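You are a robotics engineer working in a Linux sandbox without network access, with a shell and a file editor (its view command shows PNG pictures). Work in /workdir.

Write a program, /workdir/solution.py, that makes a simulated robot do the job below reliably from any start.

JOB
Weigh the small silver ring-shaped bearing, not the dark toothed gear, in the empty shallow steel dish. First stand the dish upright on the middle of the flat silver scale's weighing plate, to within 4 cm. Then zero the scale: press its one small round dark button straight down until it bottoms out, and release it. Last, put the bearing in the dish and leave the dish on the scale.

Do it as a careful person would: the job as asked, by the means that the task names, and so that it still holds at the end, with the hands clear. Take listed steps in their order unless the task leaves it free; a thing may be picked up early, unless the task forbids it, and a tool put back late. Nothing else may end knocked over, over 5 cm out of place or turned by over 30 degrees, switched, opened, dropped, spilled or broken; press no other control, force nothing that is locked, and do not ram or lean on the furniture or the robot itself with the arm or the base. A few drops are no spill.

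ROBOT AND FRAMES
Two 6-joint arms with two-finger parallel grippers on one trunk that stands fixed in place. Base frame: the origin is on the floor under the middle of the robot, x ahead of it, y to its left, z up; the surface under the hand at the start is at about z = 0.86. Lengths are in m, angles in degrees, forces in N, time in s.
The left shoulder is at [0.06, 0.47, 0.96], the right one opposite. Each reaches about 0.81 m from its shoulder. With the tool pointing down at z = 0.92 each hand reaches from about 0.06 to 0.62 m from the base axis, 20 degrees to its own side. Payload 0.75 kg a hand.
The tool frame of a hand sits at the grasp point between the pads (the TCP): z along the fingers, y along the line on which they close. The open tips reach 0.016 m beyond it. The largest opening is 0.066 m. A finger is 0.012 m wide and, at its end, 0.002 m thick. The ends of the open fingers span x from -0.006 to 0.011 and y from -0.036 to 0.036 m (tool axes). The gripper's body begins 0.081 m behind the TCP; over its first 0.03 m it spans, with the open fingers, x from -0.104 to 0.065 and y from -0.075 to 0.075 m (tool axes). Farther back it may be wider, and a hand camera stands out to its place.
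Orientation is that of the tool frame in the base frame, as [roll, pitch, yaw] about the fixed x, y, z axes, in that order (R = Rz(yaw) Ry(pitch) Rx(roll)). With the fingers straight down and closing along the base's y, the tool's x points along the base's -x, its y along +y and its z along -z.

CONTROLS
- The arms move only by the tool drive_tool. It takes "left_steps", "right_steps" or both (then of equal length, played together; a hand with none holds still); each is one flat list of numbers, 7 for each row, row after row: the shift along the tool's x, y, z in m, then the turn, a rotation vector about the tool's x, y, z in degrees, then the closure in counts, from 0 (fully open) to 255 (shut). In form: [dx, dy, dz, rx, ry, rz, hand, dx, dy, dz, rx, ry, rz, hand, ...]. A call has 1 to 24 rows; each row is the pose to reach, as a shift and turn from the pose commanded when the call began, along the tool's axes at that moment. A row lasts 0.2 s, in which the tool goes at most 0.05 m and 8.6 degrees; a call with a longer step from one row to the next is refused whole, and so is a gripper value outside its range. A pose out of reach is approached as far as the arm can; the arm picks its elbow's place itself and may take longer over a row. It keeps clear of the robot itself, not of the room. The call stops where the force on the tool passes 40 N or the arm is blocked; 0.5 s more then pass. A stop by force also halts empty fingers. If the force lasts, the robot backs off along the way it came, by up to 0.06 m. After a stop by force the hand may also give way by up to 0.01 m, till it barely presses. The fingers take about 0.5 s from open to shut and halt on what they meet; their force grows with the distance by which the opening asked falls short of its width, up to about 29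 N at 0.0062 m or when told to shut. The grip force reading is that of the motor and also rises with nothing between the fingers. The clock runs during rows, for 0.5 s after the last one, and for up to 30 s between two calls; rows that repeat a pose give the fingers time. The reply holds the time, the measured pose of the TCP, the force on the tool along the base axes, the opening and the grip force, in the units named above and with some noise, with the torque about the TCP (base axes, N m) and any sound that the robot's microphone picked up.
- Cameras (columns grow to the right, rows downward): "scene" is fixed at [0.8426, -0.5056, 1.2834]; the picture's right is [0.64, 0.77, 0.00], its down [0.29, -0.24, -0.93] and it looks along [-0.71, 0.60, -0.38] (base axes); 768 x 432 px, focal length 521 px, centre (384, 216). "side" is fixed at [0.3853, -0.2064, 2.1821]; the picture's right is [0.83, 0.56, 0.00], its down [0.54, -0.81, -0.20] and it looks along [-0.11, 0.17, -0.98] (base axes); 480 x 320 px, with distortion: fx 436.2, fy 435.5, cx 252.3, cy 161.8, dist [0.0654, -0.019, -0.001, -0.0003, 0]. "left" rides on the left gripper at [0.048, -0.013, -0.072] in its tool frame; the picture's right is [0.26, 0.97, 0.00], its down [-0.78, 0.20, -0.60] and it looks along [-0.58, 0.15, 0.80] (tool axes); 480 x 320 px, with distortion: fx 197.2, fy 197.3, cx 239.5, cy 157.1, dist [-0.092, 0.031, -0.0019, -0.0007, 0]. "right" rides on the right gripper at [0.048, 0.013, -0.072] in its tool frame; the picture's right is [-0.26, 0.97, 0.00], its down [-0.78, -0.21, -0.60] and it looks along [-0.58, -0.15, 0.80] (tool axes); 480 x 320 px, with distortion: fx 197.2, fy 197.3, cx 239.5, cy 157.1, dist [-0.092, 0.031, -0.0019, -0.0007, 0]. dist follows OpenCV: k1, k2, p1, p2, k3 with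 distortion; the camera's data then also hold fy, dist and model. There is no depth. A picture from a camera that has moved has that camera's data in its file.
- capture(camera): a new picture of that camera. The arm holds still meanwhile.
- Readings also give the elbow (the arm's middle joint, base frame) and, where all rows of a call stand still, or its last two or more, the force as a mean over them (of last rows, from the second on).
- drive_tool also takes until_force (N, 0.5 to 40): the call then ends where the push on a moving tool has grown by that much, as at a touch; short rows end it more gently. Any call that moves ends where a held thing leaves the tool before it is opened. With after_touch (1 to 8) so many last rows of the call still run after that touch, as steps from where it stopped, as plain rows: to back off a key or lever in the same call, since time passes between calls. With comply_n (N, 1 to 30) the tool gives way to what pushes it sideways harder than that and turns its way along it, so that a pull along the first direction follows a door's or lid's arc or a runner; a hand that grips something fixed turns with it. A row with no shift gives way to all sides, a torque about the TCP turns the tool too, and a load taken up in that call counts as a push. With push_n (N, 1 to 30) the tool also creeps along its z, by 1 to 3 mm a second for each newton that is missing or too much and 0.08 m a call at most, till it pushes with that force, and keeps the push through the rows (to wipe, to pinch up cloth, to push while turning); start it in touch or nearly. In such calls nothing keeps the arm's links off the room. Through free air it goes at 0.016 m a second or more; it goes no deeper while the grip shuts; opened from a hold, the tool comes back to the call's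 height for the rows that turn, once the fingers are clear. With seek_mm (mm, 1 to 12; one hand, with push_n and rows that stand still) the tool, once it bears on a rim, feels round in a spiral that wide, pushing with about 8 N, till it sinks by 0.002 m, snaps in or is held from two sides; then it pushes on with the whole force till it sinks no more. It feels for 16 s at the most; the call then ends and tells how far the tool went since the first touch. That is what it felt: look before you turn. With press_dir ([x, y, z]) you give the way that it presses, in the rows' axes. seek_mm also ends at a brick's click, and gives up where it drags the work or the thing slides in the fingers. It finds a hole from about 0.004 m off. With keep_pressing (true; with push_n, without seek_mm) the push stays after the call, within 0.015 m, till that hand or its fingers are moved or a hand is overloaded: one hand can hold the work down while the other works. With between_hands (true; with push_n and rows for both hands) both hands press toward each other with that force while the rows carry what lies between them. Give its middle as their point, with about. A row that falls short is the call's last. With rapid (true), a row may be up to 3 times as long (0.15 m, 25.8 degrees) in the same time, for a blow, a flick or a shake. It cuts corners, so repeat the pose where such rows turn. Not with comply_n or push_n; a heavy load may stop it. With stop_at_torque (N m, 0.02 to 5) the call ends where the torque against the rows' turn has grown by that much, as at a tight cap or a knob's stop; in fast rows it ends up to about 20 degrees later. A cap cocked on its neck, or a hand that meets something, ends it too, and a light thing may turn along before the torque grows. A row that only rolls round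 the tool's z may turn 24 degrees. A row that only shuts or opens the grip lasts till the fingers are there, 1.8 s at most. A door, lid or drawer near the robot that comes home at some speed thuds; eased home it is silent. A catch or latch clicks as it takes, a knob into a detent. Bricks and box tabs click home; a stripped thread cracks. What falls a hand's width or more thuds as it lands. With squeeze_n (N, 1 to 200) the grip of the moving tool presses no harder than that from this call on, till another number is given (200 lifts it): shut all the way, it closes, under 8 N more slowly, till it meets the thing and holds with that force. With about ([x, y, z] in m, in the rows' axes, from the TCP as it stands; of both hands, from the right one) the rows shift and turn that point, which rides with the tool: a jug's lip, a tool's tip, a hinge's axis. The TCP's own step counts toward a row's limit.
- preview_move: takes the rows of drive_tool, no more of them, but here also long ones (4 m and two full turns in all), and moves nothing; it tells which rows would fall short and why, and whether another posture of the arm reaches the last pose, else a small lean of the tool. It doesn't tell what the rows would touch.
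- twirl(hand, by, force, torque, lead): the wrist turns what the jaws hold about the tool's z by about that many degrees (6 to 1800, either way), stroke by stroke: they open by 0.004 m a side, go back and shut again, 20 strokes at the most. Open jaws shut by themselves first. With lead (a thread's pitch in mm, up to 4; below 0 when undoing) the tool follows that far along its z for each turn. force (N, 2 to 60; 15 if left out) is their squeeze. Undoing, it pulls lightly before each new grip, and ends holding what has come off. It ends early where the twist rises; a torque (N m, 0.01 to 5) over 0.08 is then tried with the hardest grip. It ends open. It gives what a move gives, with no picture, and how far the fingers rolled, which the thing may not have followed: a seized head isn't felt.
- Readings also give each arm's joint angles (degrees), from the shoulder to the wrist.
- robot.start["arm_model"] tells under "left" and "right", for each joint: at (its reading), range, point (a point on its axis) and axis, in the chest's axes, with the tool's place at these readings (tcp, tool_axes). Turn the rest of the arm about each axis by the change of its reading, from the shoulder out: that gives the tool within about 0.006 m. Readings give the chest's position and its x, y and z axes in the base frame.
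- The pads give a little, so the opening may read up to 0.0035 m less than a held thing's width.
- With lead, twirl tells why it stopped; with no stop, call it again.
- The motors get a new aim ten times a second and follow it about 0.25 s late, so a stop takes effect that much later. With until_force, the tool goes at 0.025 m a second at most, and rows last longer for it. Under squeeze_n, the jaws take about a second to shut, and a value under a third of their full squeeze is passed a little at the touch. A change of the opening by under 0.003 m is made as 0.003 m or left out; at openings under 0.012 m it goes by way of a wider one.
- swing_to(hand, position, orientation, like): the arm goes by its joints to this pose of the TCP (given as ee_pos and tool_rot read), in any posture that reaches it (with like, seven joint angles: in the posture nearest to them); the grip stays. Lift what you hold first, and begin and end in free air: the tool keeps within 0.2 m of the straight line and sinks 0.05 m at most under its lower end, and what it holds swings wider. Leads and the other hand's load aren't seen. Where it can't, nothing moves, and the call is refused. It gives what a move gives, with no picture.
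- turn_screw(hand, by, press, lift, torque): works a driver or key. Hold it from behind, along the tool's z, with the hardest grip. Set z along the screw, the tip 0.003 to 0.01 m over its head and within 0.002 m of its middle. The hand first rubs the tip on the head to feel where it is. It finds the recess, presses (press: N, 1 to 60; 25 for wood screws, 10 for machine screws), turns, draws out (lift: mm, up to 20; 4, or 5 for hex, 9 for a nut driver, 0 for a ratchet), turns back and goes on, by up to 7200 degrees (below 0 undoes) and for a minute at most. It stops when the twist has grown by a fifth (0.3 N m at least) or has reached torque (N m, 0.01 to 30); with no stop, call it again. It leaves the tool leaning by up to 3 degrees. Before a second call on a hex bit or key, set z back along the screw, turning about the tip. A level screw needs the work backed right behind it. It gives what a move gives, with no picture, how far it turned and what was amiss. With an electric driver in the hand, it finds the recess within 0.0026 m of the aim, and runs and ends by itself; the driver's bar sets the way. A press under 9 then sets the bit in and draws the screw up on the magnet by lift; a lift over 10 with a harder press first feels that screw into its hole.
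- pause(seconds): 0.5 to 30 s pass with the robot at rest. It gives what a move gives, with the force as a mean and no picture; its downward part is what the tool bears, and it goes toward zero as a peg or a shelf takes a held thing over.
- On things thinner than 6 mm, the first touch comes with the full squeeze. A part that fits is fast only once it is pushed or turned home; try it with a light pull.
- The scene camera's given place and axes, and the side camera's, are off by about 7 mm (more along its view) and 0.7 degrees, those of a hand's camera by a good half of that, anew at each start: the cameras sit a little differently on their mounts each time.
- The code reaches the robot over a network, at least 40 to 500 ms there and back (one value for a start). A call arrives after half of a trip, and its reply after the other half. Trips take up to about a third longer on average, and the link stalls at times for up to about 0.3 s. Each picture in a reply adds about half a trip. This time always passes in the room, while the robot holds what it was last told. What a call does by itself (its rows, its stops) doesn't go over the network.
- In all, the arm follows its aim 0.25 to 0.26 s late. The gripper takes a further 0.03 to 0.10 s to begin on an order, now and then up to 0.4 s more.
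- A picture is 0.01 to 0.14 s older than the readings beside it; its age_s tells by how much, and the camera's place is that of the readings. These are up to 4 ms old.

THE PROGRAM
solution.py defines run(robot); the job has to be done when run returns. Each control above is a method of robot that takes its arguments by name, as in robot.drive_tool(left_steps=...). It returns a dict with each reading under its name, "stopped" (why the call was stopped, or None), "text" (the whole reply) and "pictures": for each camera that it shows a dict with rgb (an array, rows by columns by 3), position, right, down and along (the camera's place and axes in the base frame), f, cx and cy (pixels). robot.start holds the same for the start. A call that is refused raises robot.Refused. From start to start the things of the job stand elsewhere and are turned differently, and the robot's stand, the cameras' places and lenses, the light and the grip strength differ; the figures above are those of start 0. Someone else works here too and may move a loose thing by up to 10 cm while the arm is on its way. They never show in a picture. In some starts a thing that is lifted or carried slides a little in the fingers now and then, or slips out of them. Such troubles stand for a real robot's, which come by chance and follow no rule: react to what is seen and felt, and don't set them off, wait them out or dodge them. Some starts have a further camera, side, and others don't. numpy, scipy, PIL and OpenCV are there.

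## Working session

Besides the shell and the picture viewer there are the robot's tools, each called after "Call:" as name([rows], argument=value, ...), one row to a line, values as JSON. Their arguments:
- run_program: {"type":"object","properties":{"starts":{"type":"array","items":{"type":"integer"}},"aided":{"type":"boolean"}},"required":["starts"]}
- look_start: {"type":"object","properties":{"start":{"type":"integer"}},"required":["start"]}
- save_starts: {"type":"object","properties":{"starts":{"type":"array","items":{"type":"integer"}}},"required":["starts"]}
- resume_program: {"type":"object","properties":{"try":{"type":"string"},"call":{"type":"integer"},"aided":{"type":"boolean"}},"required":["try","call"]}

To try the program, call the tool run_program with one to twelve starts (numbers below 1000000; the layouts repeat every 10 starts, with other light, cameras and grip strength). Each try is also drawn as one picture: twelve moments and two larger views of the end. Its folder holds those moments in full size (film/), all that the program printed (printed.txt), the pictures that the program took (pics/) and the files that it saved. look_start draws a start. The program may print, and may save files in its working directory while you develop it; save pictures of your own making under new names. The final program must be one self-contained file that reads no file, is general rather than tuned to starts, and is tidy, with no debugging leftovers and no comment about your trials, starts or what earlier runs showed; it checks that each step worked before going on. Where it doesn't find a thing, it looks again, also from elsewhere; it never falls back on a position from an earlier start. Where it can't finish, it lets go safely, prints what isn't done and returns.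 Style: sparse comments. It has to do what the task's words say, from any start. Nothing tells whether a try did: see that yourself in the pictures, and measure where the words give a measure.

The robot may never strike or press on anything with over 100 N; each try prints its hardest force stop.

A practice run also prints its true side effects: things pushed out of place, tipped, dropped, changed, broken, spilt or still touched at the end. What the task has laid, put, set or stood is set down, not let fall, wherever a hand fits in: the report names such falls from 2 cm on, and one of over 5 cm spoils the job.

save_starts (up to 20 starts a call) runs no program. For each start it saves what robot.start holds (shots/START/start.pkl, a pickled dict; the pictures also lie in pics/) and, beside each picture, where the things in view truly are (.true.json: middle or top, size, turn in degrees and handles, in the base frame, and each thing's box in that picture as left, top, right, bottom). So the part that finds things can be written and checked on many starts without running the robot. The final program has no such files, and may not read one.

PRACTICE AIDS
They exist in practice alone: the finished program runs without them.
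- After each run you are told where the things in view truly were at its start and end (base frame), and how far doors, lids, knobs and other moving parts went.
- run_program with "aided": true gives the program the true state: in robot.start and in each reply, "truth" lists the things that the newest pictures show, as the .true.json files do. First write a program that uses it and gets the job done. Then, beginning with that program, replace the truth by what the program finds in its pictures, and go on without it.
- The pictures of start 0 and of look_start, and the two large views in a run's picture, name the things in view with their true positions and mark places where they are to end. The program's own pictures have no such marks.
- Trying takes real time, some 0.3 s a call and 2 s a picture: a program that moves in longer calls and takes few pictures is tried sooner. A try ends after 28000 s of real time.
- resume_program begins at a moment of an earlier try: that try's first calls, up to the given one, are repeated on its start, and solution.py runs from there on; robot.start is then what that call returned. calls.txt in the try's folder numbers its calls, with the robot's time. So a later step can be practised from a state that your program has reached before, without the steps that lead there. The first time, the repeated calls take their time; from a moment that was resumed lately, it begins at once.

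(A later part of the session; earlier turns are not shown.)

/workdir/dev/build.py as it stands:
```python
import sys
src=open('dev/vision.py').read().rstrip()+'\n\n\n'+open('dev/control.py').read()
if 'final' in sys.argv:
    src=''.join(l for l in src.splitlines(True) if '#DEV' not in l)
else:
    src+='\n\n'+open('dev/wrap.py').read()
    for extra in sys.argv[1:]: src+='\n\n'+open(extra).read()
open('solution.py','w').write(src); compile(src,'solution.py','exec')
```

```bash
cd /workdir && python dev/build.py final && wc -l solution.py && cat solution.py
```

```text
788 solution.py
"""Stands the dish on the scale, zeroes the scale and lays the bearing in the dish."""
import itertools
from dataclasses import dataclass
from operator import attrgetter
from typing import Callable

import cv2
import numpy as np
from scipy.spatial.transform import Rotation

BENCH_Z = 0.86
BENCH_MIDDLE, BENCH_HALF = np.array([0.42, 0.0]), np.array([0.26, 0.56])

# The scale's frame: origin on its top face under the button, x toward the plate, y toward the display.
SCALE_HEIGHT = 0.018
SCALE_BOX = np.array([[-0.024, -0.030], [0.196, 0.140]])
SCALE_CORNER = 0.019
PLATE = np.array([0.104, 0.055, 0.0])
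DISPLAY, DISPLAY_HALF = np.array([0.0, 0.055, 0.0]), np.array([0.012, 0.030, 0.0])
DIGIT_WIDTH = 0.0099
BUTTON_RADIUS, BUTTON_HEIGHT = 0.009, 0.003

DISH_RADIUS, DISH_HEIGHT, DISH_FLOOR = 0.074, 0.042, 0.013
DISH_GOAL, BESIDE = PLATE + [0.004, 0.002, DISH_HEIGHT], 0.21
GRIP_RADIUS, GRIP_DEPTH, WALL_FLARE = 0.0635, 0.021, np.radians(21)
BEARING_HEIGHT, BEARING_WIDTH, SEAL = 0.009, 0.028, (0.0090, 0.0118)

OPEN, AJAR = 0.066, 0.046
TIP = np.array([0.0033, 0.0, 0.016])
WRIST_TO_TIP, REACH = 0.216, 0.56
TRAVEL_Z = BENCH_Z + 0.11
UP = np.array([0.0, 0.0, 1.0])
LIGHT, WARM, GREEN = np.eye(3)
STEPS = ("stand the dish on the scale", "zero the scale", "put the bearing in the dish")


def turn(vector):
    return Rotation.from_rotvec(vector).as_matrix()


def unit(vector):
    return vector / (np.linalg.norm(vector, axis=-1, keepdims=True) + 1e-12)


def flat(vector):
    return vector * [1, 1, 0]


def apart(a, b):
    return np.linalg.norm((a - b)[..., :2], axis=-1)


def sample(image, uv):
    places = np.asarray(uv, np.float32).reshape(-1, 2)
    count = len(places)
    places = np.vstack([places, np.zeros((-count % 1000, 2), np.float32)]).reshape(-1, 1000, 2)
    values = cv2.remap(image, places, None, cv2.INTER_LINEAR)
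    return values.reshape((-1,) + image.shape[2:])[:count].reshape(np.shape(uv)[:-1] + image.shape[2:])


def grid(centre, half, step):
    x, y = (np.arange(-int(h / step), int(h / step) + 1) * step for h in np.broadcast_to(half, 2))
    return np.stack(np.meshgrid(x, y, [0.0], indexing="ij"), -1)[:, :, 0] + centre


def arc(centre, radius, count, start=0, end=360):
    angles = np.radians(np.linspace(start, end, count + 1))
    return np.array(centre) + radius * np.c_[np.cos(angles), np.sin(angles), 0 * angles]


def path(corners, step):
    legs = [np.linspace(a, b, int(np.linalg.norm(b - a) / step) + 2)[:-1] for a, b in zip(corners, corners[1:])]
    return np.vstack(legs + [corners[-1:]])


class View:
    """A picture, its camera, and the pixels that the fingers leave free."""

    def __init__(self, picture):
        self.pos = np.array(picture["position"], float)
        self.rot = Rotation.from_matrix(np.array([picture[k] for k in ("right", "down", "along")]).T).as_matrix()
        self.focal = np.array([picture["f"], picture.get("fy", picture["f"])])
        self.centre = np.array([picture["cx"], picture["cy"]])
        self.dist = np.array(picture.get("dist", np.zeros(5)), float)
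        r, g, b = cv2.split(np.asarray(picture["rgb"], np.float32))
        self.tones = cv2.GaussianBlur(cv2.merge([(r + g + b) / 3, r - b, g - (r + b) / 2]), (0, 0), 0.6)
        self.free = np.zeros(r.shape, np.float32)
        self.free[2:-2, 2:-2] = 1

    def project(self, points):
        q = (points - self.pos) @ self.rot
        x, y = np.moveaxis(np.clip(q[..., :2] / np.maximum(q[..., 2:], 1e-6), -4, 4), -1, 0)
        k1, k2, p1, p2, k3 = self.dist
        s = np.minimum(x * x + y * y, 3.0)
        gain = 1 + s * (k1 + s * (k2 + s * k3))
        u = x * gain + 2 * p1 * x * y + p2 * (s + 2 * x * x)
        v = y * gain + 2 * p2 * x * y + p1 * (s + 2 * y * y)
        return np.stack([u, v], -1) * self.focal + self.centre

    def at(self, points):
        uv = self.project(points)
        return sample(self.tones, uv), sample(self.free, uv) > 0.99

    def edges(self, uv, normal, weights, reach):
        """The strongest step of the expected kind along each normal: its offset, its strength, and if it is in view."""
        offsets = np.arange(-reach - 1.5, reach + 1.6, 0.5)
        line = uv[:, None] + normal[:, None] * offsets[:, None]
        side = normal[:, None, ::-1] * [1, -1]
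        tones = sum(sample(self.tones, line + k * side) for k in (-1, 0, 1)) / 3
        slope = tones[:, 4:] - tones[:, :-4]
        response = np.einsum("nkc,nc->nk", slope, weights)
        seen = sample(self.free, line) > 0.99
        seen = seen[:, 4:] & seen[:, :-4]
        response[~seen] = np.inf
        peaks = (response[:, 1:-1] > response[:, :-2]) & (response[:, 1:-1] >= response[:, 2:]) & seen[:, 1:-1]
        response[~seen] = 0
        strengths, offsets = peaks * response[:, 1:-1], offsets[3:-3]
        best = np.argmax(strengths * np.exp(-0.5 * (offsets / reach) ** 2), 1)
        rows = np.arange(len(uv))
        a, b, c = (response[rows, best + k] for k in range(3))
        shift = offsets[best] + 0.25 * np.clip((a - c) / np.minimum(a - 2 * b + c, -1e-6), -1, 1)
        return shift, strengths[rows, best], seen[:, seen.shape[1] // 2]


class Shape:
    """Curves of a thing, each as (points, the change of tones across it)."""

    def __init__(self, *curves):
        parts = []
        for index, (points, weights) in enumerate(curves):
            n = len(points) - 1
            parts.append((points[:-1], unit(np.gradient(points, axis=0))[:-1], np.tile(weights, (n, 1)), [index] * n))
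        self.points, self.tangents, self.weights, self.curve = map(np.concatenate, zip(*parts))


@dataclass
class Found:
    pos: np.ndarray
    rot: np.ndarray
    score: float = 0.0
    seen: np.ndarray = None
    matched: np.ndarray = None

    def place(self, local):
        return self.pos + local @ self.rot.T


def fit(view, shape, pos, rot, spread, reaches, faint=5.0):
    """The pose near (pos, rot) that lays the shape on the picture's edges; spread is its uncertainty in m and rad."""
    spread = np.array(spread, float)
    x = np.zeros(6)

    def pose(x):
        return pos + x[:3] * spread[:3], turn(x[3:] * spread[3:]) @ rot

    def pixels(x, points=shape.points):
        p, r = pose(x)
        return view.project(p + points @ r.T)

    for reach in reaches:
        uv = pixels(x)
        normal = unit(pixels(x, shape.points + 1e-4 * shape.tangents) - uv)[:, ::-1] * [-1, 1]
        shift, strength, seen = view.edges(uv, normal, shape.weights, reach)
        found = seen & (strength > faint)
        target = uv + normal * shift[:, None]
        weight = found * np.minimum(1, strength / (3 * faint)) / (0.6 * reach) ** 2
        for stage in (0.8, 0.5, 0.35, 0.35):
            uv = pixels(x)
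            miss = np.sum((target - uv) * normal, 1)
            jac = np.stack([np.sum((pixels(x + 1e-3 * e) - uv) * normal, 1) * 1e3 for e in np.eye(6)], 1)
            w = weight / (1 + (miss / (stage * reach)) ** 2) ** 2
            x = x + np.linalg.solve(jac.T @ (jac * w[:, None]) + np.eye(6), jac.T @ (w * miss) - x)
    good = found & (np.abs(miss) < 0.6 * reach)
    count = np.bincount(shape.curve, seen)
    matched = np.bincount(shape.curve, good) / np.maximum(count, 1)
    result = Found(*pose(x), seen=count / np.bincount(shape.curve), matched=matched)
    return result


def finger_edges(width, side, length):
    outer = np.array([0.0081, side * (width / 2 + 0.0026), TIP[2]])
    inner = np.array([-0.0013, side * (width / 2 - 0.0003), TIP[2]])
    front, back = np.array([0.21, side * 0.41, -1]), np.array([-0.356, side * 0.097, -1])
    return [np.linspace(outer + length * front, outer + 0.002 * front, 15),
            np.linspace([outer[0] - 0.001, *inner[1:]], inner + [0.001, 0, 0], 9),
            np.linspace(inner + 0.002 * back, inner + length * back, 15)]


def scale_shape():
    (x0, y0), (x1, y1) = SCALE_BOX + [[SCALE_CORNER], [-SCALE_CORNER]]
    corners = [arc([x, y, 0], SCALE_CORNER, 5, 90 * k, 90 * k + 90)
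               for k, (x, y) in enumerate([(x1, y1), (x0, y1), (x0, y0), (x1, y0)])]
    outline = path(np.vstack(corners + [corners[0][:1]]), 0.006)
    display = DISPLAY + DISPLAY_HALF * np.array([[1, 1, 0], [-1, 1, 0], [-1, -1, 0], [1, -1, 0], [1, 1, 0]])
    return Shape((arc([0, 0, 0.002], BUTTON_RADIUS, 28), LIGHT), (path(display, 0.003), -2.5 * GREEN),
                 (outline, 0.55 * WARM - 0.25 * LIGHT + 0.15 * GREEN))


FINGERS = Shape(*[(edge[::side], LIGHT) for side in (-1, 1) for edge in finger_edges(OPEN, side, 0.03)])
SCALE = scale_shape()
BEARING = Shape((arc([0, 0, 0], SEAL[0], 30), -LIGHT), (arc([0, 0, 0], SEAL[1], 40), LIGHT))


def correlate(image, kernel):
    return cv2.filter2D(image.astype(np.float32), -1, kernel.astype(np.float32), borderType=cv2.BORDER_CONSTANT)


def ring_match(light, seen, step, radii, levels):
    """Normalised correlation of a top view with a round pattern that is given by its radial profile."""
    r = np.linalg.norm(grid(0, radii[-1], step), axis=-1)
    weight = ((r >= radii[0]) & (r <= radii[-1])).astype(float)
    weight /= weight.sum()
    pattern = np.interp(r, radii, levels)
    pattern -= np.sum(weight * pattern)
    variance = np.maximum(correlate(light * light, weight) - correlate(light, weight) ** 2, 0) + 25
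    match = correlate(light, weight * pattern) / np.sqrt(variance * np.sum(weight * pattern ** 2))
    return match * (correlate(seen, weight) > 0.85)


def peaks(score, gap, least, count):
    tops = np.argwhere((score == cv2.dilate(score, np.ones((2 * gap + 1,) * 2, np.uint8))) & (score > least))
    return sorted(map(tuple, tops), key=lambda index: -score[index])[:count]


def best_of(candidates, least=0.0):
    return max((found for found in candidates if found and found.score > least), key=attrgetter("score"), default=None)


def find_scale(view, near, half):
    step = 0.00125
    points = grid(near, half, step)
    tones, seen = view.at(points)
    match = ring_match(tones[..., 0], seen, step, [0.004, 0.008, 0.010, 0.0145], [0, 0, 1, 1])
    turns = turn(np.radians(np.arange(0, 360, 4))[:, None] * UP)
    window = grid(DISPLAY, [0.009, 0.024], 0.003).reshape(-1, 3)
    frame = np.vstack([np.linspace([x, 0.02, 0], [x, 0.09, 0], 15) for x in (-0.018, 0.019)]
                      + [np.linspace([-0.012, y, 0], [0.012, y, 0], 6) for y in (0.017, 0.098)])
    guesses = []
    for index in peaks(match, 6, 0.4, 25):
        (inside, visible), (around, _) = (view.at(points[index] + local @ turns.transpose(0, 2, 1))
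                                          for local in (window, frame))
        green = inside[..., 2].mean(1) - np.percentile(around[..., 2], 70, axis=1)
        score = (green - 0.2 * np.abs(inside[..., 1].mean(1) - 15)) * visible.mean(1)
        guesses.append((score.max() * match[index], points[index], turns[score.argmax()]))
    candidates = []
    for _, pos, rot in sorted(guesses, key=lambda guess: -guess[0])[:3]:
        found = fit(view, SCALE, pos, rot, [0.01, 0.01, 0.015, 0.07, 0.07, 0.1], [9, 7, 5, 3, 2, 2])
        found.score = np.min(found.matched / [1, 1, 0.75] * np.minimum(1, found.seen / [0.7, 0.6, 0.2]))
        candidates.append(found)
    return best_of(candidates, 0.5)


def slopes(view, points):
    """A top view's gradients of brightness and of warmth as complex numbers, where it looks like steel, and is seen."""
    tones, seen = view.at(points)
    light, warm, green = np.moveaxis(tones, -1, 0)
    layers = cv2.GaussianBlur(np.dstack([np.log(light + 10), warm / (light + 25)]), (0, 0), 0.8)
    seen = cv2.erode(seen.astype(np.uint8), np.ones((5, 5), np.uint8))
    slope = seen[..., None] * (np.gradient(layers, axis=0) + 1j * np.gradient(layers, axis=1))
    return slope[..., 0], slope[..., 1], seen * (warm < 0.3 * light + 8) * (green < 12) * (light > 45), seen


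def dish_match(view, rims, step):
    """For each rim centre, how well the rim's two edges, the floor's edge and the floor's radial sheen agree."""
    spokes = grid(0, 0.08, step) @ [1, 1j, 0]
    r, outward = np.abs(spokes), np.exp(1j * np.angle(spokes))

    def mean(field, seen, weight, way=1.0):
        kernel = way * weight / weight.sum()
        total = correlate(field.real, kernel.real) + correlate(field.imag, kernel.imag)
        return total / np.maximum(correlate(seen, weight / weight.sum()), 0.6)

    def soft(slope, knee):
        return slope / np.hypot(np.abs(slope), knee)

    inner, outer, floor = (np.exp(-0.5 * ((r - radius) / step) ** 2) for radius in (0.0685, DISH_RADIUS, 0.0635))
    light, warm, steel, seen = slopes(view, rims)
    inside = np.minimum(1, mean(steel, seen, r < 0.065) / 0.85)
    match = mean(soft(light, 0.03), seen, inner, outward) + mean(soft(warm, 0.03), seen, outer, outward)
    match += mean(soft(light, 0.03) ** 2, seen, outer, outward ** 2)
    light, _, _, seen = slopes(view, rims - 0.036 * UP)
    match += mean(soft(light, 0.02) ** 2, seen, floor, outward ** 2)
    match += mean(soft(light, 0.008) ** 2, seen, (r < 0.042) / np.maximum(r, 0.008), -outward ** 2)
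    return match * inside ** 2


def find_dish(view, near, half):
    step, rise = 0.0015, max(0.004, 0.022 * (view.pos[2] - near[2]))
    levels = round(min(0.018, 0.15 * np.max(half)) / rise)
    candidates = []
    for level in rise * np.arange(-levels, levels + 1):
        rims = grid(near + level * UP, np.add(half, 0.08), step)
        match = dish_match(view, rims, step) * np.all(np.abs(rims - near)[..., :2] <= half, -1)
        index = np.unravel_index(match.argmax(), match.shape)
        candidates.append(Found(rims[index], np.eye(3), match[index] - 5 * abs(level)))
    return best_of(candidates, 1.2)


def find_bearing(view, near, half):
    step = 0.0008
    points = grid(near, half, step)
    tones, seen = view.at(points)
    sizes, profile = (0.88, 1.0, 1.13), np.array([0.0068, 0.0082, 0.0104, 0.0126, 0.0140])
    matches = [ring_match(tones[..., 0], seen, step, profile * size, [1, 1, 0, 1, 1]) for size in sizes]
    match, size = np.max(matches, 0), np.argmax(matches, 0)
    candidates = []
    for index in peaks(match, 8, 0.25, 6):
        pos = view.pos + (points[index] - view.pos) / sizes[size[index]]
        found = fit(view, BEARING, pos, np.eye(3), [0.01, 0.01, 0.02, 0.05, 0.05, 1e-6], [3, 2, 2], faint=2.0)
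        inner, seal, outer = (view.at(found.place(arc([0, 0, 0], r, 36)))[0] for r in (0.0078, 0.0104, 0.0130))
        ringed = np.mean(np.minimum(inner[:, 0], outer[:, 0]) > 1.06 * seal[:, 0] + 1)
        grey = np.median(seal[:, 1]) < 0.5 * np.median(outer[:, 0]) and np.median(outer[:, 0]) > 60
        found.score = match[index] * ringed * found.matched.min() * grey
        candidates.append(found)
    return best_of(candidates, 0.2)


def count_digits(view, scale):
    """The number of digits on the display, from the length of its text; 0 if it cannot be read."""
    step = 0.0005
    tones, seen = view.at(scale.place(grid(DISPLAY, [0.008, 0.027], step)))
    light = tones[..., 0]
    ink = 1 - np.percentile(light, 10, axis=0) / (np.percentile(light, 85) + 1)
< truncated lines 326-463 >
...      self.load = None
                raise Setback(f"the {self.side} hand lost its load")
        if reply["stopped"]:
            # Near full stretch the joints' friction alone can read as a large force.
            self.reach -= 0.012 * (self.stretch(self.tip, self.rot) > self.reach - 0.02)
            raise Setback(f"the {self.side} arm was stopped")
        return reply

    def spin_to(self, rot):
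        return Rotation.from_matrix(self.tilt.T @ rot @ self.axes.T).as_rotvec()

    def move(self, tip, rot, within=0.015, pace=0.035):
        for _ in range(4):
            self.drive(tip - rot @ TIP - self.tcp, self.spin_to(rot), pace)
            miss = np.linalg.norm(tip - self.tip)
            if miss < within:
                return
        if miss > 0.03:
            raise Setback(f"the {self.side} hand did not get to its place")

    def travel(self, tip, rot, within=0.015):
        if apart(tip, self.tip) > 0.04 and self.tip[2] < TRAVEL_Z - 0.02:
            self.move(*self.over(flat(self.tip) + TRAVEL_Z * UP, 0, heading(-self.rot[:, 0])), within=0.025)
        if apart(tip, self.tip) > 0.04 and tip[2] < TRAVEL_Z - 0.02:
            self.move(tip + (TRAVEL_Z - tip[2]) * UP, rot, within=0.025)
        self.move(tip, rot, within)

    def carry(self, tip, rot):
        for stop in path(np.array([self.tip, tip]), 0.07)[1:-1]:
            self.move(stop, rot, within=0.025, pace=0.02)
        self.move(tip, rot, within=0.005, pace=0.02)

    def lower(self, goal, rot, beyond, way=-UP):
        """Creeps to goal and that far beyond it; true if a touch ended that, felt as growing lag and force."""
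        start, lag, friction = self.tip, 0.0, None
        while (left := (goal - self.tip) @ way) > 0.002 - beyond:
            if friction is None and left < 0.015 and (self.tip - start) @ way > 0.010:
                lag, friction = 0.0, -self.force @ way
            before, step = self.tip, min(np.clip(left - 0.005, 0.0025, 0.008), left + beyond)
            self.drive(step * way + 0.7 * (goal - before - left * way), 0.5 * self.spin_to(rot))
            lag, push = max(0.0, lag + 0.85 * step - (self.tip - before) @ way), -self.force @ way
            if friction is None:
                touched = lag > 0.02 or lag > 0.003 and push > 22
            else:
                touched = lag > 0.005 or lag > 0.001 and push > friction + 6
                friction += 0.5 * (push - friction) * (lag < 0.001)
            if touched:
                self.drive(-min(lag + 0.001, 0.008) * way)
                return True
        return False

    def open_to(self, opening):
        self.opening, self.load = opening, None
        self.drive(rest=3)

    def grasp(self, thing, least, most):
        self.open_to(0.0)
        if not least < self.width < most:
            self.open_to(AJAR)
            raise Setback(f"the {self.side} hand missed its grip")
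        self.load = Load(thing, (thing.pos - self.tip) @ self.rot, self.width, self.tip, self.rot)

    def withdraw(self):
        self.move(self.tip - 0.06 * self.rot[:, 2], self.rot, within=0.025, pace=0.015)
        self.open_to(OPEN)

    def let_go(self):
        """Sets a load down where it was taken, and backs the hand off."""
        if self.load:
            tip, rot, height = self.load.tip, self.load.rot, self.load.height
            if apart(tip, self.tip) > 0.02:
                self.move(flat(self.tip) + height * UP, self.rot, within=0.008, pace=0.015)
                self.carry(flat(tip) + height * UP, rot)
            self.lower(tip, rot, 0.015)
            self.open_to(AJAR)
        if self.opening < OPEN:
            self.withdraw()

    def park(self):
        if np.linalg.norm(self.tip - self.home) > 0.04:
            self.travel(self.home, pointing(0), within=0.03)


@dataclass(frozen=True)
class Kind:
    name: str
    find: Callable
    height: float
    distance: float
    focus: tuple = (0.0, 0.0, 0.0)

    def anywhere(self, view):
        return self.find(view, np.r_[BENCH_MIDDLE, BENCH_Z + self.height], BENCH_HALF)


THE_SCALE = Kind("scale", find_scale, SCALE_HEIGHT, 0.185, (0.02, 0.045, 0.0))
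THE_DISH = Kind("dish", find_dish, DISH_HEIGHT, 0.14)
THE_BEARING = Kind("bearing", find_bearing, BEARING_HEIGHT, 0.13)


def yaw_for(found):
    return np.clip(heading(found.rot[:, 0]), -1.4, 1.4)


def wall_grip(rim, side, lean):
    """The pose that pinches the flared wall of a dish with that rim centre, on the given side of it."""
    rot = pointing(heading(side) % np.pi - np.pi / 2, lean * side)
    return rim + GRIP_RADIUS * side - GRIP_DEPTH * UP, rot


def plan_grip(hand, rim, goal):
    """The least lean with which a hand can take the dish from rim to goal, and how far it still falls short."""
    for lean in WALL_FLARE + np.radians(np.arange(0, 11, 2)):
        poses = [wall_grip(centre + 0.02 * UP, hand.inward(goal), lean) for centre in (rim, goal)]
        short = max(hand.stretch(*pose) for pose in poses) - hand.reach - 0.003
        if short < 0:
            break
    return lean, short


def clear_yaw(view, bearing, dish, scale):
    """The turn of the hand at which both fingers come down on bare bench, away from the dish and the button."""
    yaws = np.radians(np.arange(-90, 91, 10))
    zones = np.vstack([grid([0, side * 0.031, -BEARING_HEIGHT], [0.010, 0.012], 0.002) for side in (-1, 1)])
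    spots = bearing.pos + zones.reshape(-1, 3) @ turn(yaws[:, None] * UP).transpose(0, 2, 1)
    tones, seen = view.at(spots)
    wood = tones[..., 1] / (tones[..., 0] + 25) > 0.45
    taken = np.where(seen, ~wood, 0.3) + (apart(spots, scale.pos) < 0.02)
    taken += apart(spots, dish.pos) < DISH_RADIUS + 0.015
    return yaws[np.argmin(taken.mean(1) + 0.02 * np.abs(yaws))]


class Job:
    def __init__(self, robot):
        self.robot = robot
        self.hands = [Hand(robot, side) for side in ("left", "right")]
        pictures = robot.start["pictures"]
        self.cameras = [name for name in ("scene", "side") if name in pictures]
        views = [View(pictures[name]) for name in self.cameras] + [h.view(pictures[h.side]) for h in self.hands]
        self.last = {kind: best_of(map(kind.anywhere, views)) for kind in (THE_SCALE, THE_DISH, THE_BEARING)}
        self.missed = {kind: [] for kind in self.last}
        self.step = self.presses = 0
        self.clicked = self.zeroed = self.filled = False

    def nearest(self, point):
        return min(self.hands, key=lambda hand: apart(hand.shoulder, point))

    def bring(self, hand, tip, rot, within):
        for other in self.hands:
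            if other is not hand:
                other.park()
        hand.travel(tip, rot, within)

    def look_from(self, hand, point, distance, yaw):
        self.bring(hand, *hand.over(point, distance, yaw), within=0.02)
        return hand.look()

    def guesses(self, kind):
        last = self.last[kind]
        yield last
        for name in self.cameras:
            yield kind.anywhere(View(self.robot.capture(camera=name)["pictures"][name]))
        middle = np.r_[BENCH_MIDDLE - [0.06, 0], BENCH_Z]
        spots = (middle + [x, y, 0] for x in (-0.11, 0, 0.11) for y in (-0.36, -0.12, 0.12, 0.36))
        for spot in sorted(spots, key=lambda spot: apart(spot, last.pos if last else middle)):
            yield kind.anywhere(self.look_from(self.nearest(spot), spot, 0.21, 0))

    def locate(self, kind, preferred=None):
        """Finds a thing from straight above: where it was last seen, else where a wider search suggests."""
        for guess in filter(None, self.guesses(kind)):
            for _ in range(3):
                point = guess.place(kind.focus)
                hand = preferred or self.nearest(point)
                view = self.look_from(hand, point, kind.distance, yaw_for(guess))
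                foot = np.clip(guess.pos[2] - kind.height, BENCH_Z, BENCH_Z + SCALE_HEIGHT)
                guess = kind.find(view, flat(guess.pos) + (foot + kind.height) * UP, 0.13)
                if guess is None:
                    break
                if apart(guess.place(kind.focus), point) < 0.045:
                    if kind is THE_SCALE:
                        hand.level(view, guess)
                    self.last[kind] = guess
                    return guess, view, hand
            preferred = None
        raise NotFound(f"the {kind.name} was not found")

    def confirm(self, kind, hand, slack):
        """Finds a thing again from close by. If that fails twice at one place, the view from above has to do."""
        near = self.last[kind].pos
        for _ in range(3):
            found = kind.find(hand.look(), near, slack + 0.015)
            if found is None or apart(found.pos, near) > slack:
                if any(apart(near, place) < 0.015 for place in self.missed[kind]):
                    break
                self.missed[kind].append(near)
                raise Setback(f"the {kind.name} was not seen where it was expected")
            before, self.last[kind] = self.last[kind], found
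            if apart(found.pos, before.pos) < 0.007:
                break
        return self.last[kind]

    def place_dish(self, dish, scale):
        rim = scale.place(DISH_GOAL)
        hand = min(self.hands, key=lambda hand: plan_grip(hand, dish.pos, rim))
        # If neither hand reaches both the dish and the plate, the dish goes next to the scale first.
        relay = plan_grip(hand, dish.pos, rim)[1] > 0 and apart(dish.pos, rim) > BESIDE + 0.03
        hand = self.nearest(dish.pos) if relay else hand
        rim = self.locate(THE_SCALE, hand)[0].place(DISH_GOAL)
        dish = self.locate(THE_DISH, hand)[0]
        if relay:
            rim += BESIDE * unit(flat(dish.pos - rim)) - SCALE_HEIGHT * UP
        tip, rot = wall_grip(dish.pos, hand.inward(rim), plan_grip(hand, dish.pos, rim)[0])
        goal = tip + rim - dish.pos
        self.bring(hand, tip - 0.055 * rot[:, 2], rot, within=0.012)
        tip += flat(self.confirm(THE_DISH, hand, 0.025).pos - dish.pos)
        hand.open_to(AJAR)
        if hand.lower(tip, rot, 0.0, rot[:, 2]):
            hand.move(hand.tip - 0.01 * rot[:, 2], rot, within=0.004)
        hand.grasp(self.last[THE_DISH], 0.0008, 0.015)
        lifted = hand.tip + 0.04 * UP
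        hand.move(lifted, rot, within=0.006, pace=0.01)
        hand.carry(flat(goal) + lifted[2] * UP, rot)
        if not hand.lower(goal, rot, 0.03):
            raise Setback("the dish found nothing to stand on")
        hand.open_to(AJAR)
        hand.withdraw()

    def press_button(self, hand):
        scale = self.last[THE_SCALE]
        yaw = yaw_for(scale)
        for distance in (0.08, 0.034):
            hand.move(*hand.over(scale.place(BUTTON_HEIGHT * UP), distance, yaw), within=0.012)
            scale = self.confirm(THE_SCALE, hand, 0.02)
        hand.open_to(0.0)
        tip, rot = hand.over(scale.place((BUTTON_HEIGHT + 0.010) * UP), 0, yaw)
        if hand.lower(tip, rot, 0.0):
            raise Setback("the fingers met something above the button")
        reply = hand.drive(rest=15, push_n=min(8 + 5 * self.presses, 18), press_dir=(-UP @ hand.command).tolist())
        self.presses, self.clicked = self.presses + 1, "click" in reply["text"]
        hand.withdraw()

    def take_bearing(self, hand, yaw):
        bearing = self.last[THE_BEARING]
        for distance in (0.06, 0.025):
            hand.move(*hand.over(bearing.pos, distance, yaw), within=0.012)
            bearing = self.confirm(THE_BEARING, hand, 0.02)
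        hand.open_to(AJAR)
        tip, rot = hand.over(bearing.pos - BEARING_HEIGHT * UP, 0, yaw)
        for _ in range(3):
            if not hand.lower(tip, rot, 0.012) or hand.tip[2] > tip[2] + 0.008:
                break
            bearing = self.confirm(THE_BEARING, hand, 0.012)
            tip = bearing.pos - BEARING_HEIGHT * UP
            if np.all(np.abs((tip - hand.tip) @ hand.rot[:, :2]) < [0.003, 0.006]):
                return hand.grasp(bearing, BEARING_WIDTH - 0.005, BEARING_WIDTH + 0.004)
            hand.move(tip + 0.022 * UP, rot, within=0.005)
        raise Setback("the fingers did not come down round the bearing")

    def put_bearing(self, hand, yaw):
        top = self.last[THE_SCALE].pos[2]
        above, rot = hand.over(flat(self.last[THE_DISH].pos) + (top + DISH_HEIGHT + 0.022) * UP, 0, yaw)
        hand.move(flat(hand.tip) + above[2] * UP, hand.rot, within=0.008, pace=0.015)
        hand.carry(above, rot)
        floor = flat(self.confirm(THE_DISH, hand, 0.025).pos) + (top + DISH_FLOOR) * UP
        if not hand.lower(floor, rot, 0.02) or hand.tip[2] > floor[2] + 0.02:
            raise Setback("the bearing did not meet the dish's floor")
        self.filled = True
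        hand.open_to(AJAR)
        hand.withdraw()

    def advance(self):
        """Looks at how things stand and does the first step that is still missing; true when none is."""
        scale, view, hand = self.locate(THE_SCALE)
        digits, plate = count_digits(view, scale), scale.place(PLATE)
        dish = find_dish(view, plate + DISH_HEIGHT * UP, 0.06) if self.presses or digits != 1 else None
        self.last[THE_DISH] = dish = dish or self.locate(THE_DISH)[0]
        self.zeroed |= self.presses > 0 and (digits == 1 or self.clicked and (digits == 0 or self.presses > 2))
        off_plate = apart(dish.pos, plate) > (0.032 if self.zeroed else 0.022)
        if off_plate or not self.zeroed and apart(dish.pos, scale.pos) < DISH_RADIUS + 0.028:
            self.step = 0
            if not self.filled:
                self.presses, self.zeroed = 0, False
            self.place_dish(dish, scale)
        elif not self.zeroed:
            self.step = 1
            self.press_button(hand)
        else:
            self.step = 2
            bearing, view, hand = self.locate(THE_BEARING)
            if apart(bearing.pos, dish.pos) < 0.06:
                return True
            self.filled = False
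            yaw = clear_yaw(view, bearing, dish, scale)
            self.take_bearing(hand, yaw)
            self.put_bearing(hand, yaw)
        return False

    def attempt(self, action):
        try:
            return action()
        except (Setback, self.robot.Refused) as trouble:
            print(f"Setback: {trouble}.")
            return False

    def let_go(self):
        for hand in self.hands:
            for _ in range(3):
                if self.attempt(hand.let_go) is None:
                    break


def run(robot):
    job, done = Job(robot), False
    try:
        for _ in range(16):
            done = job.attempt(job.advance)
            job.let_go()
            if done:
                break
    except NotFound as trouble:
        print(f"Giving up: {trouble}.")
    job.let_go()
    for hand in job.hands:
        job.attempt(hand.park)
    if done:
        print("Done: the bearing lies in the dish on the zeroed scale.")
    else:
        print(f"Not done: {', '.join(STEPS[job.step:])}.")
```

Call:
run_program(starts=[500,511,522,533,544,555,566,577,588,599], aided=false)

```text
start 500: the program ran to its end; ended at 144 s after 107 calls; force stops 0; side effects: none; picture: runs/012_start500/film.png
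truly, at the start (base frame, m): steel parts dish middle [0.391, 0.199, 0.881], turned -58.0 degrees; parts scale pan top [0.388, -0.1, 0.878], turned -90.0 degrees; parts scale tare button middle [0.284, -0.155, 0.879], slid to -0.0 (shut 0.0, open 0.002); flanged bearing middle [0.384, -0.257, 0.864], turned -32.0 degrees; parts scale middle [0.37, -0.1, 0.869], turned -90.0 degrees; spur gear middle [0.44, -0.28, 0.866], turned -90.0 degrees; gear drawer middle [0.455, -0.06, 0.71], slid to 0.0 (shut 0.0, open 0.4); cap screw middle [0.537, -0.388, 0.864], turned -152.0 degrees
truly, at the end (base frame, m): steel parts dish middle [0.399, -0.098, 0.899], turned -55.0 degrees; parts scale pan top [0.388, -0.1, 0.878], turned -90.0 degrees; parts scale tare button middle [0.284, -0.155, 0.879], slid to -0.0 (shut 0.0, open 0.002); flanged bearing middle [0.393, -0.097, 0.896], turned -32.0 degrees; spur gear middle [0.44, -0.28, 0.866], turned -90.0 degrees; parts scale middle [0.37, -0.1, 0.869], turned -90.0 degrees; cap screw middle [0.537, -0.388, 0.864], turned -152.0 degrees; cap screw middle [0.564, -0.365, 0.864], turned -97.0 degrees; cap screw middle [0.57, -0.437, 0.864], turned -42.0 degrees
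truly, parts that move: parts scale tare button slides from 0 (shut) to 2 (open) mm: -0 at the start, -0 to 2 on the way, -0 at the end; gear drawer slides from 0 (shut) to 400 (open) mm: 0 at the start, 0 to 0 on the way, 0 at the end
Done: the bearing lies in the dish on the zeroed scale.

start 511: the program ran to its end; ended at 154 s after 106 calls; force stops 0; side effects: none; picture: runs/012_start511/film.png
truly, at the start (base frame, m): steel parts dish middle [0.326, 0.229, 0.881], turned -70.0 degrees; parts scale pan top [0.388, -0.1, 0.878], turned -90.0 degrees; parts scale tare button middle [0.284, -0.155, 0.879], slid to -0.0 (shut 0.0, open 0.002); flanged bearing middle [0.267, -0.356, 0.864], turned 180.0 degrees; parts scale middle [0.37, -0.1, 0.869], turned -90.0 degrees; spur gear middle [0.44, -0.28, 0.866], turned -90.0 degrees; cap screw middle [0.564, -0.365, 0.864], turned -97.0 degrees; rubber test mat middle [0.655, -0.103, 0.861], turned -90.0 degrees; gear drawer middle [0.455, -0.06, 0.71], slid to 0.0 (shut 0.0, open 0.4)
truly, at the end (base frame, m): steel parts dish middle [0.396, -0.099, 0.899], turned -72.0 degrees; parts scale pan top [0.388, -0.1, 0.878], turned -90.0 degrees; parts scale tare button middle [0.284, -0.155, 0.879], slid to -0.0 (shut 0.0, open 0.002); flanged bearing middle [0.394, -0.1, 0.896], turned 179.0 degrees; spur gear middle [0.44, -0.28, 0.866], turned -90.0 degrees; parts scale middle [0.37, -0.1, 0.869], turned -90.0 degrees; cap screw middle [0.537, -0.388, 0.864], turned -152.0 degrees; cap screw middle [0.564, -0.365, 0.864], turned -97.0 degrees; cap screw middle [0.57, -0.437, 0.864], turned -42.0 degrees
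truly, parts that move: parts scale tare button slides from 0 (shut) to 2 (open) mm: -0 at the start, -0 to 2 on the way, -0 at the end; gear drawer slides from 0 (shut) to 400 (open) mm: 0 at the start, 0 to 0 on the way, 0 at the end; wheel drawer slides from 0 (shut) to 400 (open) mm: 0 at the start, 0 to 0 on the way, 0 at the end
Done: the bearing lies in the dish on the zeroed scale.

start 522: the program ran to its end; ended at 165 s after 103 calls; force stops 0; side effects: none; picture: runs/012_start522/film.png
truly, at the start (base frame, m): steel parts dish middle [0.433, 0.147, 0.881], turned 141.0 degrees; parts scale pan top [0.388, -0.15, 0.878], turned -90.0 degrees; parts scale tare button middle [0.284, -0.205, 0.879], slid to -0.0 (shut 0.0, open 0.002); flanged bearing middle [0.279, -0.324, 0.864], turned 166.0 degrees; parts scale middle [0.37, -0.15, 0.869], turned -90.0 degrees; spur gear middle [0.44, -0.33, 0.866], turned -90.0 degrees; cap screw middle [0.537, -0.438, 0.864], turned -152.0 degrees; cap screw middle [0.564, -0.415, 0.864], turned -97.0 degrees; rubber test mat middle [0.655, -0.153, 0.861], turned -90.0 degrees
truly, at the end (base frame, m): steel parts dish middle [0.39, -0.161, 0.899], turned 134.0 degrees; parts scale pan top [0.388, -0.15, 0.878], turned -90.0 degrees; parts scale tare button middle [0.284, -0.205, 0.879], slid to -0.0 (shut 0.0, open 0.002); flanged bearing middle [0.392, -0.162, 0.896], turned 157.0 degrees; spur gear middle [0.44, -0.33, 0.866], turned -90.0 degrees; parts scale middle [0.37, -0.15, 0.869], turned -90.0 degrees; cap screw middle [0.537, -0.438, 0.864], turned -152.0 degrees; cap screw middle [0.564, -0.415, 0.864], turned -97.0 degrees; cap screw middle [0.57, -0.487, 0.864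], turned -42.0 degrees
truly, parts that move: parts scale tare button slides from 0 (shut) to 2 (open) mm: -0 at the start, -0 to 2 on the way, -0 at the end; gear drawer slides from 0 (shut) to 400 (open) mm: 0 at the start, 0 to 0 on the way, 0 at the end; wheel drawer slides from 0 (shut) to 400 (open) mm: 0 at the start, 0 to 0 on the way, 0 at the end
Done: the bearing lies in the dish on the zeroed scale.

start 533: the program ran to its end; ended at 139 s after 105 calls; force stops 0; side effects: none; picture: runs/012_start533/film.png
truly, at the start (base frame, m): steel parts dish middle [0.417, 0.089, 0.881], turned -8.0 degrees; parts scale pan top [0.438, -0.1, 0.878], turned -90.0 degrees; parts scale tare button middle [0.334, -0.155, 0.879], slid to -0.0 (shut 0.0, open 0.002); flanged bearing middle [0.361, -0.277, 0.864], turned 32.0 degrees; parts scale middle [0.42, -0.1, 0.869], turned -90.0 degrees; spur gear middle [0.49, -0.28, 0.866], turned -90.0 degrees; cap screw middle [0.587, -0.388, 0.864], turned -152.0 degrees; cap screw middle [0.614, -0.365, 0.864], turned -97.0 degrees; gear drawer middle [0.505, -0.06, 0.71], slid to 0.0 (shut 0.0, open 0.4)
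truly, at the end (base frame, m): steel parts dish middle [0.447, -0.1, 0.899], turned -7.0 degrees; parts scale pan top [0.438, -0.1, 0.878], turned -90.0 degrees; parts scale tare button middle [0.334, -0.155, 0.879], slid to -0.0 (shut 0.0, open 0.002); flanged bearing middle [0.442, -0.1, 0.896], turned 29.0 degrees; spur gear middle [0.49, -0.28, 0.866], turned -90.0 degrees; parts scale middle [0.42, -0.1, 0.869], turned -90.0 degrees; cap screw middle [0.587, -0.388, 0.864], turned -152.0 degrees; cap screw middle [0.614, -0.365, 0.864], turned -97.0 degrees; cap screw middle [0.62, -0.437, 0.864], turned -42.0 degrees
truly, parts that move: parts scale tare button slides from 0 (shut) to 2 (open) mm: -0 at the start, -0 to 2 on the way, -0 at the end; gear drawer slides from 0 (shut) to 400 (open) mm: 0 at the start, 0 to 0 on the way, 0 at the end; wheel drawer slides from 0 (shut) to 400 (open) mm: 0 at the start, 0 to 0 on the way, 0 at the end
Done: the bearing lies in the dish on the zeroed scale.

start 544: the program ran to its end; ended at 140 s after 107 calls; force stops 0; side effects: none; picture: runs/012_start544/film.png
truly, at the start (base frame, m): steel parts dish middle [0.356, 0.148, 0.881], turned -140.0 degrees; parts scale pan top [0.438, -0.1, 0.878], turned -90.0 degrees; parts scale tare button middle [0.334, -0.155, 0.879], slid to -0.0 (shut 0.0, open 0.002); flanged bearing middle [0.3, -0.287, 0.864], turned 57.0 degrees; parts scale middle [0.42, -0.1, 0.869], turned -90.0 degrees; spur gear middle [0.49, -0.28, 0.866], turned -90.0 degrees; cap screw middle [0.587, -0.388, 0.864], turned -152.0 degrees; cap screw middle [0.614, -0.365, 0.864], turned -97.0 degrees
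truly, at the end (base frame, m): steel parts dish middle [0.44, -0.101, 0.899], turned -143.0 degrees; parts scale pan top [0.438, -0.1, 0.878], turned -90.0 degrees; parts scale tare button middle [0.334, -0.155, 0.879], slid to -0.0 (shut 0.0, open 0.002); flanged bearing middle [0.443, -0.1, 0.896], turned 56.0 degrees; spur gear middle [0.49, -0.28, 0.866], turned -90.0 degrees; parts scale middle [0.42, -0.1, 0.869], turned -90.0 degrees; cap screw middle [0.587, -0.388, 0.864], turned -152.0 degrees; cap screw middle [0.614, -0.365, 0.864], turned -97.0 degrees; cap screw middle [0.62, -0.437, 0.864], turned -42.0 degrees
truly, parts that move: parts scale tare button slides from 0 (shut) to 2 (open) mm: -0 at the start, -0 to 2 on the way, -0 at the end; gear drawer slides from 0 (shut) to 400 (open) mm: 0 at the start, 0 to 0 on the way, 0 at the end; wheel drawer slides from 0 (shut) to 400 (open) mm: 0 at the start, 0 to 0 on the way, 0 at the end
Done: the bearing lies in the dish on the zeroed scale.

start 555: the program ran to its end; ended at 143 s after 103 calls; force stops 0; side effects: none; picture: runs/012_start555/film.png
truly, at the start (base frame, m): steel parts dish middle [0.345, 0.16, 0.881], turned -44.0 degrees; parts scale pan top [0.388, -0.1, 0.878], turned -90.0 degrees; parts scale tare button middle [0.284, -0.155, 0.879], slid to -0.0 (shut 0.0, open 0.002); flanged bearing middle [0.312, -0.294, 0.864], turned -40.0 degrees; parts scale middle [0.37, -0.1, 0.869], turned -90.0 degrees; spur gear middle [0.44, -0.28, 0.866], turned -90.0 degrees; cap screw middle [0.537, -0.388, 0.864], turned -152.0 degrees; cap screw middle [0.564, -0.365, 0.864], turned -97.0 degrees; gear drawer middle [0.455, -0.06, 0.71], slid to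 0.0 (shut 0.0, open 0.4); rubber test mat middle [0.655, -0.103, 0.861], turned -90.0 degrees
truly, at the end (base frame, m): steel parts dish middle [0.393, -0.105, 0.899], turned -47.0 degrees; parts scale pan top [0.388, -0.1, 0.878], turned -90.0 degrees; parts scale tare button middle [0.284, -0.155, 0.879], slid to -0.0 (shut 0.0, open 0.002); flanged bearing middle [0.395, -0.104, 0.896], turned -34.0 degrees; spur gear middle [0.44, -0.28, 0.866], turned -90.0 degrees; parts scale middle [0.37, -0.1, 0.869], turned -90.0 degrees; cap screw middle [0.537, -0.388, 0.864], turned -152.0 degrees; cap screw middle [0.564, -0.365, 0.864], turned -97.0 degrees; cap screw middle [0.57, -0.437, 0.864], turned -42.0 degrees
truly, parts that move: parts scale tare button slides from 0 (shut) to 2 (open) mm: -0 at the start, -0 to 2 on the way, -0 at the end; gear drawer slides from 0 (shut) to 400 (open) mm: 0 at the start, 0 to 0 on the way, 0 at the end; wheel drawer slides from 0 (shut) to 400 (open) mm: 0 at the start, 0 to 0 on the way, 0 at the end
Done: the bearing lies in the dish on the zeroed scale.

start 566: the program ran to its end; ended at 109 s after 55 calls; force stops 0; side effects: none; picture: runs/012_start566/film.png
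truly, at the start (base frame, m): steel parts dish middle [0.409, 0.25, 0.881], turned -85.0 degrees; parts scale pan top [0.388, -0.05, 0.878], turned -90.0 degrees; parts scale tare button middle [0.284, -0.105, 0.879], slid to -0.0 (shut 0.0, open 0.002); flanged bearing middle [0.25, -0.309, 0.864], turned -38.0 degrees; parts scale middle [0.37, -0.05, 0.869], turned -90.0 degrees; spur gear middle [0.44, -0.23, 0.866], turned -90.0 degrees; gear drawer middle [0.455, -0.01, 0.71], slid to 0.0 (shut 0.0, open 0.4); cap screw middle [0.537, -0.338, 0.864], turned -152.0 degrees; cap screw middle [0.564, -0.315, 0.864], turned -97.0 degrees; rubber test mat middle [0.655, -0.053, 0.861], turned -90.0 degrees
truly, at the end (base frame, m): steel parts dish middle [0.409, 0.25, 0.881], turned -85.0 degrees; parts scale pan top [0.388, -0.05, 0.878], turned -90.0 degrees; parts scale tare button middle [0.284, -0.105, 0.879], slid to -0.0 (shut 0.0, open 0.002); flanged bearing middle [0.25, -0.309, 0.864], turned -38.0 degrees; spur gear middle [0.44, -0.23, 0.866], turned -90.0 degrees; cap screw middle [0.537, -0.338, 0.864], turned -152.0 degrees; parts scale middle [0.37, -0.05, 0.869], turned -90.0 degrees; cap screw middle [0.564, -0.315, 0.864], turned -97.0 degrees; cap screw middle [0.57, -0.387, 0.864], turned -42.0 degrees
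truly, parts that move: parts scale tare button slides from 0 (shut) to 2 (open) mm: -0 at the start, -0 to -0 on the way, -0 at the end; gear drawer slides from 0 (shut) to 400 (open) mm: 0 at the start, 0 to 0 on the way, 0 at the end; module two wheel turns from 0 (shut) to 360 (open) degrees: -0 at the start, -0 to -0 on the way, -0 at the end; module two steering fork turns from 0 (shut) to 360 (open) degrees: 172 at the start, 172 to 172 on the way, 172 at the end; wheel drawer slides from 0 (shut) to 400 (open) mm: 0 at the start, 0 to 0 on the way, 0 at the end
Setback: the dish was not seen where it was expected.
Giving up: the dish was not found.
Not done: stand the dish on the scale, zero the scale, put the bearing in the dish.

start 577: the program ran to its end; ended at 151 s after 106 calls; force stops 0; side effects: none; picture: runs/012_start577/film.png
truly, at the start (base frame, m): steel parts dish middle [0.331, 0.186, 0.881], turned 6.0 degrees; parts scale pan top [0.388, -0.1, 0.878], turned -90.0 degrees; parts scale tare button middle [0.284, -0.155, 0.879], slid to -0.0 (shut 0.0, open 0.002); flanged bearing middle [0.362, -0.31, 0.864], turned 87.0 degrees; spur gear middle [0.44, -0.28, 0.866], turned -90.0 degrees; parts scale middle [0.37, -0.1, 0.869], turned -90.0 degrees; cap screw middle [0.537, -0.388, 0.864], turned -152.0 degrees; cap screw middle [0.564, -0.365, 0.864], turned -97.0 degrees; cap screw middle [0.57, -0.437, 0.864], turned -42.0 degrees; rubber test mat middle [0.655, -0.103, 0.861], turned -90.0 degrees
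truly, at the end (base frame, m): steel parts dish middle [0.401, -0.103, 0.899], turned 8.0 degrees; parts scale pan top [0.388, -0.1, 0.878], turned -90.0 degrees; parts scale tare button middle [0.284, -0.155, 0.879], slid to -0.0 (shut 0.0, open 0.002); flanged bearing middle [0.401, -0.103, 0.896], turned 86.0 degrees; spur gear middle [0.44, -0.28, 0.866], turned -90.0 degrees; parts scale middle [0.37, -0.1, 0.869], turned -90.0 degrees; cap screw middle [0.537, -0.388, 0.864], turned -152.0 degrees; cap screw middle [0.564, -0.365, 0.864], turned -97.0 degrees; cap screw middle [0.57, -0.437, 0.864], turned -42.0 degrees
truly, parts that move: parts scale tare button slides from 0 (shut) to 2 (open) mm: -0 at the start, -0 to 2 on the way, -0 at the end; gear drawer slides from 0 (shut) to 400 (open) mm: 0 at the start, 0 to 0 on the way, 0 at the end
Done: the bearing lies in the dish on the zeroed scale.

start 588: the program ran to its end; ended at 157 s after 105 calls; force stops 0; side effects: none; picture: runs/012_start588/film.png
truly, at the start (base frame, m): steel parts dish middle [0.347, 0.212, 0.881], turned 8.0 degrees; parts scale pan top [0.388, -0.1, 0.878], turned -90.0 degrees; parts scale tare button middle [0.284, -0.155, 0.879], slid to -0.0 (shut 0.0, open 0.002); flanged bearing middle [0.279, -0.222, 0.864], turned -11.0 degrees; parts scale middle [0.37, -0.1, 0.869], turned -90.0 degrees; spur gear middle [0.44, -0.28, 0.866], turned -90.0 degrees; gear drawer middle [0.455, -0.06, 0.71], slid to 0.0 (shut 0.0, open 0.4); cap screw middle [0.564, -0.365, 0.864], turned -97.0 degrees
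truly, at the end (base frame, m): steel parts dish middle [0.394, -0.1, 0.899], turned 4.0 degrees; parts scale pan top [0.388, -0.1, 0.878], turned -90.0 degrees; parts scale tare button middle [0.284, -0.155, 0.879], slid to -0.0 (shut 0.0, open 0.002); flanged bearing middle [0.393, -0.103, 0.896], turned -7.0 degrees; spur gear middle [0.44, -0.28, 0.866], turned -90.0 degrees; parts scale middle [0.37, -0.1, 0.869], turned -90.0 degrees; cap screw middle [0.537, -0.388, 0.864], turned -152.0 degrees; cap screw middle [0.564, -0.365, 0.864], turned -97.0 degrees; cap screw middle [0.57, -0.437, 0.864], turned -42.0 degrees
truly, parts that move: parts scale tare button slides from 0 (shut) to 2 (open) mm: -0 at the start, -0 to 2 on the way, -0 at the end; gear drawer slides from 0 (shut) to 400 (open) mm: 0 at the start, 0 to 0 on the way, 0 at the end
Done: the bearing lies in the dish on the zeroed scale.

start 599: the program ran to its end; ended at 156 s after 107 calls; force stops 0; side effects: none; picture: runs/012_start599/film.png
truly, at the start (base frame, m): steel parts dish middle [0.444, 0.104, 0.881], turned 168.0 degrees; parts scale pan top [0.438, -0.1, 0.878], turned -90.0 degrees; parts scale tare button middle [0.334, -0.155, 0.879], slid to -0.0 (shut 0.0, open 0.002); flanged bearing middle [0.345, -0.301, 0.864], turned -47.0 degrees; parts scale middle [0.42, -0.1, 0.869], turned -90.0 degrees; spur gear middle [0.49, -0.28, 0.866], turned -90.0 degrees; cap screw middle [0.587, -0.388, 0.864], turned -152.0 degrees; cap screw middle [0.614, -0.365, 0.864], turned -97.0 degrees; gear drawer middle [0.505, -0.06, 0.71], slid to 0.0 (shut 0.0, open 0.4)
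truly, at the end (base frame, m): steel parts dish middle [0.452, -0.102, 0.899], turned 170.0 degrees; parts scale pan top [0.438, -0.1, 0.878], turned -90.0 degrees; parts scale tare button middle [0.334, -0.155, 0.879], slid to -0.0 (shut 0.0, open 0.002); flanged bearing middle [0.453, -0.103, 0.896], turned -46.0 degrees; spur gear middle [0.49, -0.28, 0.866], turned -90.0 degrees; parts scale middle [0.42, -0.1, 0.869], turned -90.0 degrees; cap screw middle [0.587, -0.388, 0.864], turned -152.0 degrees; cap screw middle [0.614, -0.365, 0.864], turned -97.0 degrees; cap screw middle [0.62, -0.437, 0.864], turned -42.0 degrees
truly, parts that move: parts scale tare button slides from 0 (shut) to 2 (open) mm: -0 at the start, -0 to 2 on the way, -0 at the end; gear drawer slides from 0 (shut) to 400 (open) mm: 0 at the start, 0 to 0 on the way, 0 at the end
Done: the bearing lies in the dish on the zeroed scale.
```

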